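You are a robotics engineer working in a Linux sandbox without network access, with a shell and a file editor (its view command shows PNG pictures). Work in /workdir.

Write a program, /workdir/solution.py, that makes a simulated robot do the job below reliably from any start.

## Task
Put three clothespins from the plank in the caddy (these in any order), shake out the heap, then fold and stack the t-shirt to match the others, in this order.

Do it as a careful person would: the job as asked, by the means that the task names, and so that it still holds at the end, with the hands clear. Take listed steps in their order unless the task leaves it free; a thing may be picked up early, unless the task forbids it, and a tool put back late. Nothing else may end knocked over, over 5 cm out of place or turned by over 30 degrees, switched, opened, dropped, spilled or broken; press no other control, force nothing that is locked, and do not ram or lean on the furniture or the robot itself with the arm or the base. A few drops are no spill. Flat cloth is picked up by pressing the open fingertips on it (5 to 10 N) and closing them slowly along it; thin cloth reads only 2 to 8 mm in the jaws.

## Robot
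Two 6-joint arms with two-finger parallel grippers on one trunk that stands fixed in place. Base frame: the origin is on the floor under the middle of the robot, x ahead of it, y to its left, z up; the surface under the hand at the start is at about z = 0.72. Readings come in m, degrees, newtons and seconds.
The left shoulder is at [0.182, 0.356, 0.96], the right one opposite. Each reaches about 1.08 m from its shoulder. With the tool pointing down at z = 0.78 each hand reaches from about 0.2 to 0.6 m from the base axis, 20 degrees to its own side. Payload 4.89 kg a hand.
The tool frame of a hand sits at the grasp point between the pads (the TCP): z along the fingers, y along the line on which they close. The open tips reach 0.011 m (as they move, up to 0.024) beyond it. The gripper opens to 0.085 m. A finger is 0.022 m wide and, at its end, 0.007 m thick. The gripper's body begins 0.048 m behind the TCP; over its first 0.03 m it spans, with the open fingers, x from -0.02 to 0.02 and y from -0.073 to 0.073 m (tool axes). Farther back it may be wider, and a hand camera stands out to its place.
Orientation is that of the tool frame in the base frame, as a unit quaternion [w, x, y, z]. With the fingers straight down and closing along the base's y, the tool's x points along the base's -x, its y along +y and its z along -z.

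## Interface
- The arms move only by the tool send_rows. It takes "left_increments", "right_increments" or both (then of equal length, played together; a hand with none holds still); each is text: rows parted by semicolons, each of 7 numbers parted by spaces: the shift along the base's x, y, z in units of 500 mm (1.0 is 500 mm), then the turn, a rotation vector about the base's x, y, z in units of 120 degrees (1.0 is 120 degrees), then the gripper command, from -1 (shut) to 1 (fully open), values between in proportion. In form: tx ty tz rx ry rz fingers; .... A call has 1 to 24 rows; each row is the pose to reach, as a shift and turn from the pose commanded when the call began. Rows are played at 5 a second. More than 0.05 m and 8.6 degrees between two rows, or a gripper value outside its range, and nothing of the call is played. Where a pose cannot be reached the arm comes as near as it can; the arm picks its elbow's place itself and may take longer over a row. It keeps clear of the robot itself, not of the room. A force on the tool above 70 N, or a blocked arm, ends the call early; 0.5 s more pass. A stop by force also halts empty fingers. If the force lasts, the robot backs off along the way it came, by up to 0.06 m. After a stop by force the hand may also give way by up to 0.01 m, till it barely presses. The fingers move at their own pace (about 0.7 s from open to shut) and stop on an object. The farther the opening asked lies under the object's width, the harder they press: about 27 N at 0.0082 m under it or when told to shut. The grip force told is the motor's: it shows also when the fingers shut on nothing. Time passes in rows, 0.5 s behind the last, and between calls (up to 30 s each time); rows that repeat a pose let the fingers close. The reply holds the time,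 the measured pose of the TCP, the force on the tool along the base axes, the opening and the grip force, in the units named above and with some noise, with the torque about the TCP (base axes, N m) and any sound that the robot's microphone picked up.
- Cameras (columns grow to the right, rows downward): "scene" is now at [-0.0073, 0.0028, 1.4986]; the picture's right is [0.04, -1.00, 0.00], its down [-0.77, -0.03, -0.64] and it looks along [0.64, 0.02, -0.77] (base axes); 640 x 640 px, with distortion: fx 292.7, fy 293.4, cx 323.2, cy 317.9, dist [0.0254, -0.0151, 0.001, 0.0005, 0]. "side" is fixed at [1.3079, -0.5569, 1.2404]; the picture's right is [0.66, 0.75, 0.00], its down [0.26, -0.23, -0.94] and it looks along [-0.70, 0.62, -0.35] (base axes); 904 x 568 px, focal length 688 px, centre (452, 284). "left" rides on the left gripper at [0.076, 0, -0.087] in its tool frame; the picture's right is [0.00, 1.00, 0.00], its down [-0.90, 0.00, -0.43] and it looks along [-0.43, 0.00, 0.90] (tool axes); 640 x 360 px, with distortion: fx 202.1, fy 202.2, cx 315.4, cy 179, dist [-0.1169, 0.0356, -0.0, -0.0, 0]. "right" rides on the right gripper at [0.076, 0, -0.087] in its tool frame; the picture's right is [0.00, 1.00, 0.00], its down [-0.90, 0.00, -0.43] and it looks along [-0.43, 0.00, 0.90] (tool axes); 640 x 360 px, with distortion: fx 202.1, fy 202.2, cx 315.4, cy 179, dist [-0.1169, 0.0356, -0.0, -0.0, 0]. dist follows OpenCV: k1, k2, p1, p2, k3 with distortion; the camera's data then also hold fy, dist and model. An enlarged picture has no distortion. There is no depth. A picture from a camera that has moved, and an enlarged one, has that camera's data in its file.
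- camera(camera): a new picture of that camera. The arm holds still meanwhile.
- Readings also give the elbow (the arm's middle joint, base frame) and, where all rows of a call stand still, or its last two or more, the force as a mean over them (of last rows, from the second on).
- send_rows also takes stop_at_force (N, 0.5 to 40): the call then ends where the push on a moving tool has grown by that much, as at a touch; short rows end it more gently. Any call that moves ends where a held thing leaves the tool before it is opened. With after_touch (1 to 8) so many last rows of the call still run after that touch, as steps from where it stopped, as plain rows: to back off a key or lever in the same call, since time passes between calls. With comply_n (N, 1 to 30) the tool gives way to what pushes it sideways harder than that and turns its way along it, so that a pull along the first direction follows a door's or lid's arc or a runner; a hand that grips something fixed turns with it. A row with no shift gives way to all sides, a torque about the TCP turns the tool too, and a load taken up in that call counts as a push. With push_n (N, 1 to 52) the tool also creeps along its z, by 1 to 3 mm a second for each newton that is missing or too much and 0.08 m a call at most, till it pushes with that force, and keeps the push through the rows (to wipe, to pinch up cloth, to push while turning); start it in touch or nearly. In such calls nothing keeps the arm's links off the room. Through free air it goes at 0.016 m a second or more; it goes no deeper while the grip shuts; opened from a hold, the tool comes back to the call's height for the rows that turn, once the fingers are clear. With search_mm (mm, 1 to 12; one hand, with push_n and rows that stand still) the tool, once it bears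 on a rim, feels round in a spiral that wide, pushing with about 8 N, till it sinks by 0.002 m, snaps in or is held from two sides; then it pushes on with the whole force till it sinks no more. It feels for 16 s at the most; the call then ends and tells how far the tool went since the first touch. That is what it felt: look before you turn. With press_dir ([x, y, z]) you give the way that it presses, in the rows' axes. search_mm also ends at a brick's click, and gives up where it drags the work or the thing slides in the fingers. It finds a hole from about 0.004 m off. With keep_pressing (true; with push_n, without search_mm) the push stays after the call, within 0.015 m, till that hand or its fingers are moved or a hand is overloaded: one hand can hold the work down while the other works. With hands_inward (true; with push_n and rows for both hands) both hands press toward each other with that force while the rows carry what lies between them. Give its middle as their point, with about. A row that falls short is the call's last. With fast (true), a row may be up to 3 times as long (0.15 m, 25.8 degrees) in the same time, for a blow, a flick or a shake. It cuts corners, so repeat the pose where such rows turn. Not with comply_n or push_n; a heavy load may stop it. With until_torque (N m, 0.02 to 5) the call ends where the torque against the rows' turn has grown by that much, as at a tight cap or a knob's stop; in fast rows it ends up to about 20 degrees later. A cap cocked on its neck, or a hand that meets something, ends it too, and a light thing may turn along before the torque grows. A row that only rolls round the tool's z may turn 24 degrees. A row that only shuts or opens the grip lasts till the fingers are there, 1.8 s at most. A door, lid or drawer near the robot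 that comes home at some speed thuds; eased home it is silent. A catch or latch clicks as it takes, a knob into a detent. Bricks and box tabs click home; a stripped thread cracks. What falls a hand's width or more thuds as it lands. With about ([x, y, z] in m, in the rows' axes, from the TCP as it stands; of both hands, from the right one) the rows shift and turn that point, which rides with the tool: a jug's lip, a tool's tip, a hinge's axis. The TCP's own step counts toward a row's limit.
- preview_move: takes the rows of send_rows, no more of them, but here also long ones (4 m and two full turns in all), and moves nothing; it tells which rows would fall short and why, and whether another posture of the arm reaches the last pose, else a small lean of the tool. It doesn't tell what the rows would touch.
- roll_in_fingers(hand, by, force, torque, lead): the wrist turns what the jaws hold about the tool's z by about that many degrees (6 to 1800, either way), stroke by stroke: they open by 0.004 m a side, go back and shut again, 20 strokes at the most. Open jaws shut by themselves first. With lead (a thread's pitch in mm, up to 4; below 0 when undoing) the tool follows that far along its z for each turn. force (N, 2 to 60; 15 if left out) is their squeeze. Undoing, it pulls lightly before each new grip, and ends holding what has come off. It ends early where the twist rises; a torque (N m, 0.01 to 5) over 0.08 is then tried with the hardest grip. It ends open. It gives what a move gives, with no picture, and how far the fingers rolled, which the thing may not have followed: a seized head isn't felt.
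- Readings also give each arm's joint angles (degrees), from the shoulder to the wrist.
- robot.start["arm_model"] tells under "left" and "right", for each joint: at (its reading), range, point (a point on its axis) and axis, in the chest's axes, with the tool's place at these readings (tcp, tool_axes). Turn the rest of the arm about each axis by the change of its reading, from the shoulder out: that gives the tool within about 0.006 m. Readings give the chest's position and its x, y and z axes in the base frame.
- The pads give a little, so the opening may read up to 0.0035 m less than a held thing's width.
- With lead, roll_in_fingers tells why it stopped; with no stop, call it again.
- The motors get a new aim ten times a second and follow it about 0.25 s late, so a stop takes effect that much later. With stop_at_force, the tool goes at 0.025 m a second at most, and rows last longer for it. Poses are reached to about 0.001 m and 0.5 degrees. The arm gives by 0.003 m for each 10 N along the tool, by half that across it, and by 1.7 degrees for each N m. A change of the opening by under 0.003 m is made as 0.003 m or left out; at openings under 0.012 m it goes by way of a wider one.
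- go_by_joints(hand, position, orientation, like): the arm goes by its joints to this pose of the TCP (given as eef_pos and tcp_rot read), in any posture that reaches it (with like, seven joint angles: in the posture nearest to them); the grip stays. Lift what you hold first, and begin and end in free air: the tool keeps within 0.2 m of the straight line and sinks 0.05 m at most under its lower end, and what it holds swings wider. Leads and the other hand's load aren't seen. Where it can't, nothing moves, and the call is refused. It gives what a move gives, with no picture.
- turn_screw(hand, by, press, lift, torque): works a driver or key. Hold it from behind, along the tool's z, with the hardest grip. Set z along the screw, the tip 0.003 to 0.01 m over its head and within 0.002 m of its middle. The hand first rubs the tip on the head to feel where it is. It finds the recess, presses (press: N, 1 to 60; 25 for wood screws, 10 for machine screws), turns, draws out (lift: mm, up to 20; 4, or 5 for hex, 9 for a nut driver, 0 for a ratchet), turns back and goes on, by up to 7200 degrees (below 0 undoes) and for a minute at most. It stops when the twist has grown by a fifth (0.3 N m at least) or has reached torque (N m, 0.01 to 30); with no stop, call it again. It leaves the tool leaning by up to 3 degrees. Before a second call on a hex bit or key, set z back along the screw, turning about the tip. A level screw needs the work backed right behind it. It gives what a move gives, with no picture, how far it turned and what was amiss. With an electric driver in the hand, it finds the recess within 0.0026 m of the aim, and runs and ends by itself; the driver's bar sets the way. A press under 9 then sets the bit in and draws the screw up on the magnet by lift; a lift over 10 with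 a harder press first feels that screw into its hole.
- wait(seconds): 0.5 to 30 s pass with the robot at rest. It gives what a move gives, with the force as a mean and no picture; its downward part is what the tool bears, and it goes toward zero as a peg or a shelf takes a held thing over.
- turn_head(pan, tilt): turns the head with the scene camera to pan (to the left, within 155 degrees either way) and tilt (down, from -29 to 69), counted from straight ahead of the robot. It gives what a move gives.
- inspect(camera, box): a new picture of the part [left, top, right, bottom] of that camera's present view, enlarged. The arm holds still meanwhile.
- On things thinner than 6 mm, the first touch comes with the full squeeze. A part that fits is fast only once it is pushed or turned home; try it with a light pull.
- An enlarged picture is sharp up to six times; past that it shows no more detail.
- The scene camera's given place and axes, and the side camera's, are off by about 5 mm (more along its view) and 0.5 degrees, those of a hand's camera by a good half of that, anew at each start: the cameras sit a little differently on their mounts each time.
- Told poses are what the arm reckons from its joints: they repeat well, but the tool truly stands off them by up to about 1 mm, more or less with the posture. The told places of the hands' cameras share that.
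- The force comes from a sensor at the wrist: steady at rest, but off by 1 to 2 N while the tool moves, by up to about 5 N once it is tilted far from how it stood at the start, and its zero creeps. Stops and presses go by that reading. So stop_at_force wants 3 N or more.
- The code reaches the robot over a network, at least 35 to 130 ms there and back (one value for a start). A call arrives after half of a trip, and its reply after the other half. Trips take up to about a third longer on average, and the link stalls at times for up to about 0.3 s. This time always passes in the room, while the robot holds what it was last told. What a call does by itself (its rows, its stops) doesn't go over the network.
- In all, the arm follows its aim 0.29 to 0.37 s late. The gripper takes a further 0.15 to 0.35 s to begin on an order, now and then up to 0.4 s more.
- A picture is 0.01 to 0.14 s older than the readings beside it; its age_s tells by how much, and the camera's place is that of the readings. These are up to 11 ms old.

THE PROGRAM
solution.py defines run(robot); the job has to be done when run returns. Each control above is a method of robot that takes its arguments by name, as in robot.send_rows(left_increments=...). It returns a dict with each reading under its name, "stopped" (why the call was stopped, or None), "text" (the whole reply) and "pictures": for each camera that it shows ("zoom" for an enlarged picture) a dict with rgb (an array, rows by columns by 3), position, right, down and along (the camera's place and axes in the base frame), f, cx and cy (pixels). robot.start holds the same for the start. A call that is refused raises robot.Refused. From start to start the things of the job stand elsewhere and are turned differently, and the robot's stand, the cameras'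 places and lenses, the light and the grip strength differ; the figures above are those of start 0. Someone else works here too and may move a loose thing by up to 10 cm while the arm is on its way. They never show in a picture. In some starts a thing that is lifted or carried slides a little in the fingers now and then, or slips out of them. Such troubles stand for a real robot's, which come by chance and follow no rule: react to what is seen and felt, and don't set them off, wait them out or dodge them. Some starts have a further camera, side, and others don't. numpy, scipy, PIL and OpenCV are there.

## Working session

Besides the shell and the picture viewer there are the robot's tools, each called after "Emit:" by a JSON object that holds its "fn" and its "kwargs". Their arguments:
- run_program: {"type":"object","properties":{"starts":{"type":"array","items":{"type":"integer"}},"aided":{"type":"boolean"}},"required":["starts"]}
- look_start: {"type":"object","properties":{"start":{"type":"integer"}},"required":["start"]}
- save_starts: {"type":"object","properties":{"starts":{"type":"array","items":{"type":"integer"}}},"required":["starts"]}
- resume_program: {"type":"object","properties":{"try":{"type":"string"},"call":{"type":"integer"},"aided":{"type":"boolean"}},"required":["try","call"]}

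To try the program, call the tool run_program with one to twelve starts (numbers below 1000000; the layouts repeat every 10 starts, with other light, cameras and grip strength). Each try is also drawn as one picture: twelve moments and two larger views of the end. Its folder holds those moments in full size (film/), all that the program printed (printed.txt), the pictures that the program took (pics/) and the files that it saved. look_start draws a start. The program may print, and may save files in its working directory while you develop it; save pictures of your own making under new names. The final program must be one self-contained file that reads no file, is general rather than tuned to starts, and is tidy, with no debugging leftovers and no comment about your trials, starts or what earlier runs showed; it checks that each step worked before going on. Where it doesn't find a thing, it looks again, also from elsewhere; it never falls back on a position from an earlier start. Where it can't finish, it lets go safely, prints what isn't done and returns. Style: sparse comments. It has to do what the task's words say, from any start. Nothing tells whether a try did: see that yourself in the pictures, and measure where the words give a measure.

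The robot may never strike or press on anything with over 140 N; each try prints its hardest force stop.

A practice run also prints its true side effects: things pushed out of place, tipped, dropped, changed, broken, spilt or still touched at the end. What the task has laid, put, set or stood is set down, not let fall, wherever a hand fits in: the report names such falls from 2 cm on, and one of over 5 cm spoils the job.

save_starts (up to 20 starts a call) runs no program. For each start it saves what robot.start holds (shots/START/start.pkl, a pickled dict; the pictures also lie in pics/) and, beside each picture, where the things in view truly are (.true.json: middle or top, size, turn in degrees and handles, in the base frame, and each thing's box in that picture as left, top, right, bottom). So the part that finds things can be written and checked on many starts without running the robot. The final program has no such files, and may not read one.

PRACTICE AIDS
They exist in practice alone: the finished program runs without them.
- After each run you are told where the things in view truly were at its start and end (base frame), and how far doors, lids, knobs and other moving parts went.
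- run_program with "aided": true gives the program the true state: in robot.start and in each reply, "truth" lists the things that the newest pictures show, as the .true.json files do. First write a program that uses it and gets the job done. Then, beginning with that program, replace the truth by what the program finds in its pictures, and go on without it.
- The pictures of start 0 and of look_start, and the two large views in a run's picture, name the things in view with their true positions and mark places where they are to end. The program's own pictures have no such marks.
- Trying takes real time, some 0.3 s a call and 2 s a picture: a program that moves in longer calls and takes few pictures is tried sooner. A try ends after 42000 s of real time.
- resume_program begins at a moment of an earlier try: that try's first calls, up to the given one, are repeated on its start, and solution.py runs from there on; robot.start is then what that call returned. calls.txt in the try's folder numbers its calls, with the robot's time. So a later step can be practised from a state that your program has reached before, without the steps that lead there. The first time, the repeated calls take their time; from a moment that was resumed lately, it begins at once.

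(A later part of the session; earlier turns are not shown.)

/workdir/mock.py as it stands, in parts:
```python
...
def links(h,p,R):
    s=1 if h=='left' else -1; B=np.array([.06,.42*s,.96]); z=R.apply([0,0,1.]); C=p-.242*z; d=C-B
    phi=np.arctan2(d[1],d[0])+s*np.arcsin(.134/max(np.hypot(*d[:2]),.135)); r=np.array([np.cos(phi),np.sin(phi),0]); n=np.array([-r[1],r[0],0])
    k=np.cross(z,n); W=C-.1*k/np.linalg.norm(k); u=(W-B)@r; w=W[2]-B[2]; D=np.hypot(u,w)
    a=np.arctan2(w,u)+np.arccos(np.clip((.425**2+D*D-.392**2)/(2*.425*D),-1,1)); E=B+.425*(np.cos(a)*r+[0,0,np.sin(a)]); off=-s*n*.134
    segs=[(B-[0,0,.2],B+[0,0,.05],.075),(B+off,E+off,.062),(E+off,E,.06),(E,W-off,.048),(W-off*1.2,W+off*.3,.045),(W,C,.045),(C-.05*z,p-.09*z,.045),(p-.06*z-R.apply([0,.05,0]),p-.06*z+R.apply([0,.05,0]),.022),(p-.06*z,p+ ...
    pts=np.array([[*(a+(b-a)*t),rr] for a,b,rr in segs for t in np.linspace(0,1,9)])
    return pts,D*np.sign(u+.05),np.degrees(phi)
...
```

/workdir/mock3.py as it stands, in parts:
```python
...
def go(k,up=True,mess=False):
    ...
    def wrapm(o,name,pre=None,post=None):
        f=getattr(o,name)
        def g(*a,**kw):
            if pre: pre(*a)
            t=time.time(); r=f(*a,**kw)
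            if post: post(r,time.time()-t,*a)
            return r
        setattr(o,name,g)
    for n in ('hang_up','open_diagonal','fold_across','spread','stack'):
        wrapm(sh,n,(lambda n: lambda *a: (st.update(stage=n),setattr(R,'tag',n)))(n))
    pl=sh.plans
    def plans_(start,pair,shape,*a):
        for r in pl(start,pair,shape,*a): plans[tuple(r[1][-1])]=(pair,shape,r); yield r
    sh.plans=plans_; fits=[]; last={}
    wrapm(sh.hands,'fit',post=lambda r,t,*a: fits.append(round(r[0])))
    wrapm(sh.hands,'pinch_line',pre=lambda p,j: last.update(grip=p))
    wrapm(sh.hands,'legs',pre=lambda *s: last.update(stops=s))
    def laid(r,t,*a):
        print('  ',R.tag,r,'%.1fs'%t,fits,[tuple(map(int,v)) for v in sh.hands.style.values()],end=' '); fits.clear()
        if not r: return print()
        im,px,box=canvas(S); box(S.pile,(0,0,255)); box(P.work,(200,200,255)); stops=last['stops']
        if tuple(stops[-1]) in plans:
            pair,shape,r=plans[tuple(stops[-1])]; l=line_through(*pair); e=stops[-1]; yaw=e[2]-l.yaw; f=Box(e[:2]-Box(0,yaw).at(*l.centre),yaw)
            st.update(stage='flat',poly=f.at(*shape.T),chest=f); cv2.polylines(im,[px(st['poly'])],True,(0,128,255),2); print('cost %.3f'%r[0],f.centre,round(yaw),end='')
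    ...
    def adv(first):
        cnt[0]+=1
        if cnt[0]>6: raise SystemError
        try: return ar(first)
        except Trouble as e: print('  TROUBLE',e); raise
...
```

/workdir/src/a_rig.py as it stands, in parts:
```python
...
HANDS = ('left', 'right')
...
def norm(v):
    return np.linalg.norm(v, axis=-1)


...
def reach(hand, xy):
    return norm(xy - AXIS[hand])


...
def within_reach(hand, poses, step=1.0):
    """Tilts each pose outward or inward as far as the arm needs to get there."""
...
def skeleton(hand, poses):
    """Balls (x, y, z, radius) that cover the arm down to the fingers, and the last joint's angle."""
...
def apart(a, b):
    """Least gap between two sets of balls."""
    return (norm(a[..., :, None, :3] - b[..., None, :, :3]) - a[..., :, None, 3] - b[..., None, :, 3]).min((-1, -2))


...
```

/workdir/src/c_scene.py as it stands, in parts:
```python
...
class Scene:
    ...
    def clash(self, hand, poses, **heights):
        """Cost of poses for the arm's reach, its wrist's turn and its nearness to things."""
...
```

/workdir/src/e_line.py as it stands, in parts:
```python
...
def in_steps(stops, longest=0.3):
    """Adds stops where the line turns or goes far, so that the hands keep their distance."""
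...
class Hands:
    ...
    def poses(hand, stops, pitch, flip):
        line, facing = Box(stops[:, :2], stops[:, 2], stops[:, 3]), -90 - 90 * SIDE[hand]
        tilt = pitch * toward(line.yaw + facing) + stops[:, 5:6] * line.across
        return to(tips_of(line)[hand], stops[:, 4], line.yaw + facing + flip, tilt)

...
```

```bash
cd /workdir && sed -i 's/(W-off\*1.2,W+off\*.3,.045)/(W-off*1.1,W,.042)/' mock.py && cat >> mock3.py <<'E'
E
python - <<'E'
p='/workdir/mock3.py'; s=open(p).read()
s=s.replace("    wrapm(sh.hands,'fit',post=lambda r,t,*a: fits.append(round(r[0])))\n",'''    def fitted(r,t,stops,holding):
        fits.append(round(r[0]))
        if os.environ.get('V') and r[0]>float(os.environ['V']) and len(fits)<=int(os.environ.get('N',1)):
            ss=in_steps(stops,.17); ps={h:within_reach(h,sh.hands.poses(h,ss,*r[1][h]),2.5) for h in HANDS}; sk={h:skeleton(h,ps[h]) for h in HANDS}
            print('      fit',R.tag,r)
            for i in range(len(ss)): print('      ',' '.join('%s R%.2f t%3d c%4d j%4d |'%(ps[h][i,:3].round(2),reach(h,ps[h][i,:2]),norm(ps[h][i,4:6]),S.clash(h,ps[h][i]),sk[h][1][i]) for h in HANDS),'yaw %d gap %.3f'%(ss[i,2],apart(sk['left'][0][i],sk['right'][0][i])))
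    wrapm(sh.hands,'fit',post=fitted)
''').replace("cnt[0]>6","cnt[0]>int(os.environ.get('C',6))")
open(p,'w').write(s)
E
C=1 V=100 python mock3.py 0d 3d; C=4 V=70 N=2 python mock3.py 7 6
```

```text
      fit open_diagonal (np.float64(1019.1744865340605), {'left': array([ 10., 180.]), 'right': array([   0., -180.])})
       [0.71 0.25 1.4 ] R0.67 t 25 c   2 j  90 | [ 0.71 -0.28  1.4 ] R0.66 t 25 c   2 j -90 | yaw 90 gap 0.345
       [0.89 0.27 1.45] R0.84 t 55 c   2 j  88 | [ 0.85 -0.26  1.45] R0.80 t 50 c   2 j -96 | yaw 85 gap 0.344
       [1.07 0.29 1.5 ] R1.01 t 96 c 974 j  87 | [ 0.98 -0.23  1.5 ] R0.94 t 94 c  11 j-102 | yaw 81 gap 0.344
       [1.07 0.29 1.39] R1.01 t 86 c  30 j  86 | [ 0.98 -0.23  1.39] R0.94 t 67 c   3 j-102 | yaw 81 gap 0.345
       [1.  0.3 1.3] R0.95 t 51 c   2 j  82 | [ 0.92 -0.22  1.3 ] R0.88 t 40 c   3 j-103 | yaw 81 gap 0.342
       [0.93 0.32 1.22] R0.88 t 29 c   2 j  78 | [ 0.85 -0.21  1.22] R0.82 t 17 c   5 j-104 | yaw 81 gap 0.339
       [0.83 0.33 1.12] R0.77 t 10 c   2 j  73 | [ 0.75 -0.19  1.12] R0.72 t  3 c   3 j-107 | yaw 81 gap 0.342
       [0.73 0.35 1.03] R0.67 t 11 c   2 j  71 | [ 0.64 -0.18  1.03] R0.63 t  6 c   3 j-110 | yaw 81 gap 0.342
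       [0.62 0.36 0.93] R0.57 t 13 c   2 j  67 | [ 0.54 -0.16  0.93] R0.55 t  9 c   3 j-114 | yaw 81 gap 0.342
       [0.52 0.38 0.84] R0.46 t 15 c   1 j  60 | [ 0.44 -0.14  0.84] R0.47 t 12 c   3 j-121 | yaw 81 gap 0.342
       [0.42 0.4  0.74] R0.36 t 16 c   1 j  48 | [ 0.33 -0.13  0.74] R0.40 t 15 c   3 j-132 | yaw 81 gap 0.321
   open_diagonal False 0.4s [1019, 919, 1800, 1203, 1112, 1436, 855, 841, 929, 1096] [(0, 180), (0, -180)] 
  TROUBLE the arms have no room to lay the shirt down
  ENDLESS
0 time 54 calls 22
      fit open_diagonal (np.float64(1034.1357070204199), {'left': array([0., 0.]), 'right': array([  10., -180.])})
       [0.66 0.2  1.4 ] R0.64 t 20 c   2 j -81 | [ 0.66 -0.33  1.4 ] R0.60 t 17 c   2 j -81 | yaw 90 gap 0.405
       [0.77 0.19 1.43] R0.74 t 40 c   2 j -79 | [ 0.79 -0.34  1.43] R0.74 t 37 c   2 j -82 | yaw 92 gap 0.406
       [0.88 0.19 1.47] R0.85 t 60 c   2 j -77 | [ 0.93 -0.34  1.47] R0.88 t 64 c   2 j -83 | yaw 95 gap 0.404
       [0.99 0.18 1.5 ] R0.96 t 95 c  32 j -74 | [ 1.07 -0.34  1.5 ] R1.01 t 98 c 974 j -84 | yaw 98 gap 0.403
       [0.99 0.18 1.39] R0.96 t 70 c   4 j -74 | [ 1.07 -0.34  1.39] R1.01 t 85 c  31 j -83 | yaw 98 gap 0.404
       [0.92 0.17 1.3 ] R0.90 t 42 c   2 j -73 | [ 1.   -0.35  1.3 ] R0.95 t 53 c   2 j -79 | yaw 98 gap 0.402
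       [0.85 0.16 1.22] R0.84 t 22 c   2 j -71 | [ 0.94 -0.37  1.22] R0.88 t 29 c   2 j -75 | yaw 98 gap 0.401
       [0.75 0.14 1.12] R0.74 t  2 c   2 j -69 | [ 0.83 -0.38  1.12] R0.77 t 10 c   2 j -70 | yaw 98 gap 0.401
       [0.65 0.13 1.03] R0.66 t  5 c   1 j -65 | [ 0.73 -0.4   1.03] R0.67 t 11 c   2 j -66 | yaw 98 gap 0.401
       [0.54 0.11 0.93] R0.58 t  9 c   1 j -59 | [ 0.63 -0.41  0.93] R0.57 t 13 c   1 j -61 | yaw 98 gap 0.401
       [0.44 0.09 0.84] R0.50 t 11 c   1 j -52 | [ 0.52 -0.43  0.84] R0.46 t 15 c   1 j -54 | yaw 98 gap 0.356
       [0.34 0.08 0.74] R0.44 t 15 c   1 j -41 | [ 0.42 -0.45  0.74] R0.36 t 18 c   1 j -40 | yaw 98 gap 0.296
   open_diagonal False 0.4s [1034, 1254, 1110, 993, 1424, 923, 924, 1097, 1170, 1122] [(0, 0), (0, -180)] 
  TROUBLE the arms have no room to lay the shirt down
  ENDLESS
3 time 54 calls 22
   open_diagonal True 0.1s [22] [(0, 180), (0, -180)] cost 0.235 [ 0.675 -0.395] 82
   fold_across True 0.5s [40, 41, 63, 39, 40] [(-20, 0), (-20, -180)] cost 0.016 [ 0.615 -0.155] 60
      fit stack (np.float64(74.15519739054888), {'left': array([-40.,   0.]), 'right': array([34.,  0.])})
       [0.58 0.07 0.72] R0.63 t 40 c   2 j -80 | [ 0.47 -0.13  0.72] R0.50 t 34 c   1 j  49 | yaw 59 gap 0.067
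       [0.58 0.07 0.78] R0.63 t 40 c   2 j -80 | [ 0.47 -0.13  0.78] R0.50 t 34 c   1 j  49 | yaw 59 gap 0.067
       [0.58 0.07 0.92] R0.63 t 40 c   2 j -80 | [ 0.47 -0.13  0.92] R0.50 t 34 c   1 j  49 | yaw 59 gap 0.070
       [0.58 0.07 1.07] R0.63 t 40 c   2 j -80 | [ 0.46 -0.13  1.07] R0.50 t 34 c   1 j  50 | yaw 59 gap 0.073
       [0.58 0.07 1.21] R0.63 t 40 c   2 j -80 | [ 0.46 -0.13  1.21] R0.50 t 34 c   1 j  50 | yaw 59 gap 0.076
       [0.58 0.07 1.35] R0.63 t 41 c   2 j -83 | [ 0.46 -0.13  1.35] R0.49 t 34 c   1 j  50 | yaw 59 gap 0.076
       [0.6  0.21 1.36] R0.58 t 40 c   2 j -95 | [0.48 0.   1.36] R0.60 t 34 c   0 j  32 | yaw 60 gap 0.079
       [0.61 0.35 1.37] R0.56 t 40 c   3 j-113 | [0.5  0.14 1.37] R0.71 t 34 c   0 j  21 | yaw 60 gap 0.063
       [0.63 0.48 1.38] R0.57 t 40 c   3 j-131 | [0.51 0.27 1.38] R0.83 t 43 c   0 j  13 | yaw 61 gap 0.047
       [0.64 0.62 1.39] R0.61 t 40 c   4 j-146 | [0.53 0.41 1.39] R0.95 t 68 c   0 j   7 | yaw 62 gap 0.070
       [0.64 0.62 1.33] R0.61 t 40 c   4 j-146 | [0.53 0.41 1.33] R0.95 t 58 c   0 j   7 | yaw 62 gap 0.051
       [0.75 0.56 1.22] R0.70 t 40 c   4 j-137 | [0.64 0.35 1.22] R0.96 t 46 c   0 j  15 | yaw 62 gap 0.040
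       [0.85 0.51 1.1 ] R0.80 t 40 c   3 j-131 | [0.74 0.3  1.1 ] R0.99 t 40 c   0 j  22 | yaw 62 gap 0.042
       [0.93 0.47 1.07] R0.87 t 40 c   3 j-127 | [0.82 0.26 1.07] R1.02 t 45 c   0 j  25 | yaw 62 gap 0.054
       [0.91 0.48 1.07] R0.85 t 40 c   3 j-128 | [0.79 0.27 1.07] R1.01 t 40 c   0 j  25 | yaw 62 gap 0.046
       [0.82 0.52 0.98] R0.77 t 40 c   4 j-134 | [0.71 0.31 0.98] R0.98 t 34 c   0 j  21 | yaw 62 gap 0.033
       [0.74 0.57 0.88] R0.70 t 42 c   4 j-140 | [0.63 0.36 0.88] R0.96 t 37 c   0 j  16 | yaw 62 gap 0.029
       [0.66 0.61 0.79] R0.63 t 45 c   4 j-147 | [0.55 0.4  0.79] R0.96 t 40 c   0 j  12 | yaw 62 gap 0.025
        call 33 stack {'clear': ((0.034), 5, 6, 24)}
        call 34 stack {'clear': ((0.03), 5, 6, 3)}
        call 35 stack {'clear': ((0.028), 5, 6, 4)}
   stack True 0.3s [74] [(-40, 0), (34, 0)] 
        call 36 stack {'clear': ((0.024), 5, 7, 1)}
7 time 100 calls 36
   open_diagonal True 0.1s [18] [(0, 0), (0, -180)] cost 0.229 [ 0.495 -0.025] -52
   fold_across True 0.6s [35, 26, 51, 14, 61] [(0, 0), (-10, 0)] cost 0.103 [ 0.645 -0.145] 53
      fit stack (np.float64(529.0068657725109), {'left': array([34.,  0.]), 'right': array([   0., -180.])})
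       [0.64 0.08 0.72] R0.67 t 34 c   3 j-124 | [ 0.5  -0.1   0.72] R0.55 t  0 c   4 j-149 | yaw 52 gap 0.143
       [0.64 0.08 0.78] R0.67 t 34 c   3 j-124 | [ 0.5  -0.1   0.78] R0.55 t  0 c   4 j-149 | yaw 52 gap 0.143
       [0.64 0.08 0.92] R0.67 t 34 c   3 j-124 | [ 0.5  -0.1   0.92] R0.54 t  0 c   4 j-149 | yaw 52 gap 0.147
       [0.64 0.08 1.07] R0.67 t 34 c   3 j-125 | [ 0.5  -0.1   1.07] R0.54 t  0 c   4 j-149 | yaw 52 gap 0.151
       [0.64 0.08 1.21] R0.67 t 34 c   3 j-125 | [ 0.5  -0.1   1.21] R0.54 t  0 c   4 j-149 | yaw 52 gap 0.154
       [0.64 0.08 1.35] R0.67 t 34 c   3 j-121 | [ 0.5  -0.1   1.35] R0.54 t  0 c   4 j-149 | yaw 52 gap 0.147
       [ 0.59 -0.02  1.36] R0.69 t 36 c   2 j -99 | [ 0.49 -0.23  1.36] R0.47 t  0 c   3 j-122 | yaw 64 gap 0.160
       [ 0.54 -0.13  1.37] R0.73 t 37 c   2 j -73 | [ 0.48 -0.36  1.37] R0.43 t  0 c   2 j -94 | yaw 75 gap 0.164
       [ 0.49 -0.24  1.38] R0.79 t 39 c   1 j -47 | [ 0.48 -0.48  1.38] R0.42 t  0 c   1 j -66 | yaw 87 gap 0.168
       [ 0.44 -0.36  1.38] R0.87 t 50 c   0 j -23 | [ 0.48 -0.59  1.38] R0.45 t  0 c   1 j -41 | yaw 99 gap 0.119
       [ 0.39 -0.48  1.39] R0.96 t 71 c   0 j  -5 | [ 0.47 -0.7   1.39] R0.50 t  2 c   0 j -19 | yaw 111 gap 0.014
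       [ 0.39 -0.48  1.33] R0.96 t 58 c   0 j  -5 | [ 0.47 -0.7   1.33] R0.50 t  0 c   0 j -19 | yaw 111 gap 0.030
       [ 0.5  -0.44  1.22] R0.96 t 46 c   0 j -12 | [ 0.59 -0.66  1.22] R0.58 t  0 c   0 j -31 | yaw 111 gap 0.121
       [ 0.61 -0.39  1.1 ] R0.98 t 38 c   0 j -20 | [ 0.7  -0.62  1.1 ] R0.67 t  0 c   1 j -40 | yaw 111 gap 0.166
       [ 0.7  -0.36  1.07] R1.01 t 43 c   0 j -24 | [ 0.78 -0.58  1.07] R0.74 t  0 c   1 j -45 | yaw 111 gap 0.174
       [ 0.67 -0.37  1.07] R1.00 t 38 c   1 j -23 | [ 0.75 -0.59  1.07] R0.72 t  0 c   1 j -44 | yaw 111 gap 0.166
       [ 0.58 -0.41  0.98] R0.98 t 34 c   0 j -19 | [ 0.67 -0.63  0.98] R0.64 t  7 c   1 j -35 | yaw 111 gap 0.158
       [ 0.5  -0.44  0.88] R0.96 t 37 c   0 j -14 | [ 0.58 -0.66  0.88] R0.57 t 14 c   0 j -25 | yaw 111 gap 0.077
       [ 0.41 -0.47  0.79] R0.96 t 40 c   0 j  -9 | [ 0.5  -0.69  0.79] R0.52 t 21 c   0 j -11 | yaw 111 gap -0.027
      fit stack (np.float64(220.42526722847504), {'left': array([0., 0.]), 'right': array([-20.,   0.])})
       [ 0.86 -0.1   0.72] R0.95 t 12 c   3 j-102 | [ 0.73 -0.27  0.72] R0.68 t 20 c   1 j  43 | yaw 52 gap 0.041
       [ 0.86 -0.1   0.78] R0.95 t 15 c   3 j-102 | [ 0.73 -0.27  0.78] R0.68 t 20 c   1 j  43 | yaw 52 gap 0.044
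       [ 0.86 -0.09  0.92] R0.95 t 20 c   3 j-102 | [ 0.73 -0.27  0.92] R0.68 t 20 c   1 j  44 | yaw 52 gap 0.055
       [ 0.87 -0.09  1.07] R0.95 t 27 c   5 j-103 | [ 0.73 -0.27  1.07] R0.68 t 20 c   1 j  44 | yaw 52 gap 0.072
       [ 0.87 -0.09  1.21] R0.95 t 42 c   3 j-103 | [ 0.72 -0.28  1.21] R0.68 t 15 c   1 j  45 | yaw 52 gap 0.103
       [ 0.87 -0.09  1.35] R0.96 t 62 c   3 j-103 | [ 0.72 -0.28  1.35] R0.68 t 25 c   1 j  47 | yaw 52 gap 0.135
       [ 0.83 -0.14  1.36] R0.95 t 62 c   3 j -88 | [ 0.73 -0.35  1.36] R0.67 t 27 c   1 j  64 | yaw 64 gap 0.142
       [ 0.8  -0.19  1.37] R0.95 t 65 c   2 j -72 | [ 0.74 -0.42  1.37] R0.68 t 29 c   2 j  82 | yaw 75 gap 0.151
       [ 0.76 -0.24  1.38] R0.96 t 70 c   1 j -56 | [ 0.75 -0.48  1.38] R0.69 t 31 c   2 j  99 | yaw 87 gap 0.152
       [ 0.72 -0.3   1.38] R0.98 t 77 c   1 j -40 | [ 0.76 -0.54  1.38] R0.71 t 32 c   3 j 117 | yaw 99 gap 0.144
       [ 0.68 -0.37  1.39] R1.00 t 87 c  18 j -24 | [ 0.76 -0.59  1.39] R0.73 t 34 c   4 j 133 | yaw 111 gap 0.139
       [ 0.68 -0.37  1.33] R1.00 t 75 c   0 j -24 | [ 0.76 -0.59  1.33] R0.73 t 25 c   3 j 132 | yaw 111 gap 0.149
       [ 0.57 -0.41  1.22] R0.97 t 47 c   0 j -18 | [ 0.65 -0.63  1.22] R0.63 t 20 c   4 j 139 | yaw 111 gap 0.122
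       [ 0.46 -0.45  1.1 ] R0.96 t 32 c   0 j -11 | [ 0.54 -0.68  1.1 ] R0.54 t 20 c   4 j 149 | yaw 111 gap 0.081
       [ 0.37 -0.49  1.07] R0.96 t 30 c   0 j  -6 | [ 0.46 -0.71  1.07] R0.49 t 20 c   5 j 160 | yaw 111 gap 0.037
       [ 0.4  -0.48  1.07] R0.96 t 30 c   0 j  -7 | [ 0.48 -0.7   1.07] R0.51 t 20 c   4 j 156 | yaw 111 gap 0.056
       [ 0.49 -0.44  0.98] R0.96 t 24 c   0 j -13 | [ 0.57 -0.66  0.98] R0.57 t 21 c   4 j 143 | yaw 111 gap 0.065
       [ 0.57 -0.41  0.88] R0.98 t 24 c   0 j -19 | [ 0.66 -0.63  0.88] R0.63 t 24 c   3 j 133 | yaw 111 gap 0.076
       [ 0.66 -0.38  0.79] R1.00 t 29 c   1 j -25 | [ 0.74 -0.6   0.79] R0.70 t 29 c   3 j 124 | yaw 111 gap 0.098
   stack False 0.9s [529, 220, 4780, 5928] [(0, 0), (-10, 0)] 
      fit spread (np.float64(342.1446597750365), {'left': array([10.,  0.]), 'right': array([0., 0.])})
       [ 0.45 -0.12  0.72] R0.67 t 10 c   0 j   5 | [ 0.72 -0.33  0.72] R0.66 t  0 c   4 j 146 | yaw 142 gap 0.204
       [ 0.45 -0.12  0.78] R0.67 t 10 c   0 j   5 | [ 0.72 -0.33  0.78] R0.66 t  0 c   4 j 146 | yaw 142 gap 0.194
       [ 0.45 -0.12  0.93] R0.67 t 10 c   0 j   5 | [ 0.72 -0.33  0.93] R0.67 t  0 c   4 j 146 | yaw 142 gap 0.179
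       [ 0.45 -0.12  1.08] R0.66 t 10 c   0 j   5 | [ 0.72 -0.33  1.08] R0.67 t  0 c   4 j 146 | yaw 142 gap 0.163
       [ 0.45 -0.12  1.23] R0.66 t 10 c   0 j   5 | [ 0.72 -0.33  1.23] R0.67 t  0 c   4 j 146 | yaw 142 gap 0.124
       [ 0.44 -0.12  1.38] R0.66 t 19 c   0 j   5 | [ 0.72 -0.33  1.38] R0.67 t 20 c   4 j 146 | yaw 142 gap 0.167
       [ 0.53 -0.08  1.39] R0.69 t 24 c   0 j -13 | [ 0.76 -0.35  1.39] R0.70 t 27 c   4 j 136 | yaw 131 gap 0.201
       [ 0.62 -0.05  1.39] R0.73 t 31 c   0 j -30 | [ 0.79 -0.35  1.39] R0.74 t 32 c   3 j 125 | yaw 120 gap 0.234
       [ 0.71 -0.02  1.4 ] R0.79 t 40 c   1 j -46 | [ 0.82 -0.36  1.4 ] R0.77 t 37 c   3 j 114 | yaw 108 gap 0.269
       [ 0.81 -0.    1.41] R0.86 t 50 c   1 j -60 | [ 0.85 -0.35  1.41] R0.79 t 42 c   3 j 102 | yaw 97 gap 0.300
       [0.9  0.01 1.41] R0.94 t 68 c   2 j -71 | [ 0.88 -0.34  1.41] R0.82 t 47 c   2 j  90 | yaw 86 gap 0.306
       [1.   0.01 1.42] R1.02 t 93 c 322 j -82 | [ 0.91 -0.32  1.42] R0.85 t 52 c   2 j  77 | yaw 75 gap 0.307
       [1.   0.01 1.31] R1.02 t 78 c   2 j -83 | [ 0.91 -0.32  1.31] R0.85 t 37 c   2 j  77 | yaw 75 gap 0.304
       [0.92 0.03 1.23] R0.95 t 43 c   2 j -87 | [ 0.83 -0.3   1.23] R0.78 t 15 c   2 j  76 | yaw 75 gap 0.294
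       [0.85 0.05 1.15] R0.87 t 22 c   2 j -90 | [ 0.76 -0.29  1.15] R0.71 t  0 c   2 j  74 | yaw 75 gap 0.285
       [0.74 0.08 1.05] R0.76 t 10 c   2 j -92 | [ 0.65 -0.26  1.05] R0.61 t  3 c   2 j  71 | yaw 75 gap 0.282
       [0.63 0.11 0.95] R0.65 t 12 c   2 j -92 | [ 0.54 -0.23  0.95] R0.52 t  7 c   2 j  66 | yaw 75 gap 0.282
       [0.52 0.14 0.85] R0.54 t 15 c   2 j -92 | [ 0.43 -0.2   0.85] R0.43 t 11 c   1 j  58 | yaw 75 gap 0.282
       [0.41 0.17 0.74] R0.43 t 18 c   2 j -93 | [ 0.32 -0.17  0.74] R0.36 t 15 c   1 j  45 | yaw 75 gap 0.282
      fit spread (np.float64(107.42992583281816), {'left': array([10.,  0.]), 'right': array([0., 0.])})
       [ 0.45 -0.12  0.72] R0.67 t 10 c   0 j   5 | [ 0.72 -0.33  0.72] R0.66 t  0 c   4 j 146 | yaw 142 gap 0.204
       [ 0.45 -0.12  0.78] R0.67 t 10 c   0 j   5 | [ 0.72 -0.33  0.78] R0.66 t  0 c   4 j 146 | yaw 142 gap 0.194
       [ 0.45 -0.12  0.93] R0.67 t 10 c   0 j   5 | [ 0.72 -0.33  0.93] R0.67 t  0 c   4 j 146 | yaw 142 gap 0.179
       [ 0.45 -0.12  1.08] R0.66 t 10 c   0 j   5 | [ 0.72 -0.33  1.08] R0.67 t  0 c   4 j 146 | yaw 142 gap 0.163
       [ 0.45 -0.12  1.23] R0.66 t 10 c   0 j   5 | [ 0.72 -0.33  1.23] R0.67 t  0 c   4 j 146 | yaw 142 gap 0.124
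       [ 0.44 -0.12  1.38] R0.66 t 19 c   0 j   5 | [ 0.72 -0.33  1.38] R0.67 t 20 c   4 j 146 | yaw 142 gap 0.167
       [ 0.55 -0.06  1.39] R0.69 t 24 c   0 j -15 | [ 0.79 -0.32  1.39] R0.73 t 30 c   4 j 134 | yaw 132 gap 0.201
       [ 0.67 -0.01  1.4 ] R0.74 t 33 c   1 j -34 | [ 0.85 -0.31  1.4 ] R0.80 t 40 c   3 j 123 | yaw 121 gap 0.232
       [0.78 0.04 1.4 ] R0.82 t 44 c   1 j -50 | [ 0.91 -0.29  1.4 ] R0.86 t 52 c   3 j 111 | yaw 111 gap 0.271
       [0.9  0.08 1.41] R0.91 t 59 c   3 j -63 | [ 0.97 -0.26  1.41] R0.92 t 65 c   2 j  98 | yaw 100 gap 0.298
       [1.02 0.12 1.42] R1.01 t 94 c  83 j -73 | [ 1.02 -0.23  1.42] R0.98 t 90 c   6 j  86 | yaw 90 gap 0.301
       [1.02 0.12 1.31] R1.01 t 72 c   2 j -75 | [ 1.02 -0.23  1.31] R0.98 t 62 c   2 j  86 | yaw 90 gap 0.303
       [0.94 0.12 1.23] R0.93 t 40 c   2 j -78 | [ 0.94 -0.23  1.23] R0.90 t 35 c   2 j  86 | yaw 90 gap 0.299
       [0.85 0.12 1.15] R0.84 t 17 c   2 j -80 | [ 0.85 -0.23  1.15] R0.81 t 10 c   2 j  85 | yaw 90 gap 0.289
       [0.74 0.12 1.05] R0.74 t 10 c   2 j -79 | [ 0.74 -0.23  1.05] R0.70 t  3 c   2 j  85 | yaw 90 gap 0.282
       [0.62 0.12 0.95] R0.64 t 12 c   2 j -76 | [ 0.62 -0.23  0.95] R0.59 t  7 c   2 j  84 | yaw 90 gap 0.282
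       [0.51 0.12 0.85] R0.54 t 15 c   2 j -73 | [ 0.51 -0.23  0.85] R0.49 t 11 c   2 j  82 | yaw 90 gap 0.282
       [0.39 0.12 0.74] R0.45 t 18 c   2 j -67 | [ 0.39 -0.23  0.74] R0.38 t 15 c   2 j  79 | yaw 90 gap 0.282
   spread True 0.6s [342, 107, 18] [(0, 0), (0, 0)] cost 0.207 [ 0.465 -0.085] 8
  ENDLESS
6 time 92 calls 33Traceback (most recent call last):
  File "/workdir/mock3.py", line 66, in <module>
    mont(ims,'v/m.jpg',6 if len(ims)>9 else 3,190 if len(ims)>9 else 260)
    ~~~~^^^^^^^^^^^^^^^^^^^^^^^^^^^^^^^^^^^^^^^^^^^^^^^^^^^^^^^^^^^^^^^^^
  File "/workdir/mont.py", line 10, in mont
    W=max(r.shape[1] for r in rows)
ValueError: max() iterable argument is empty
```

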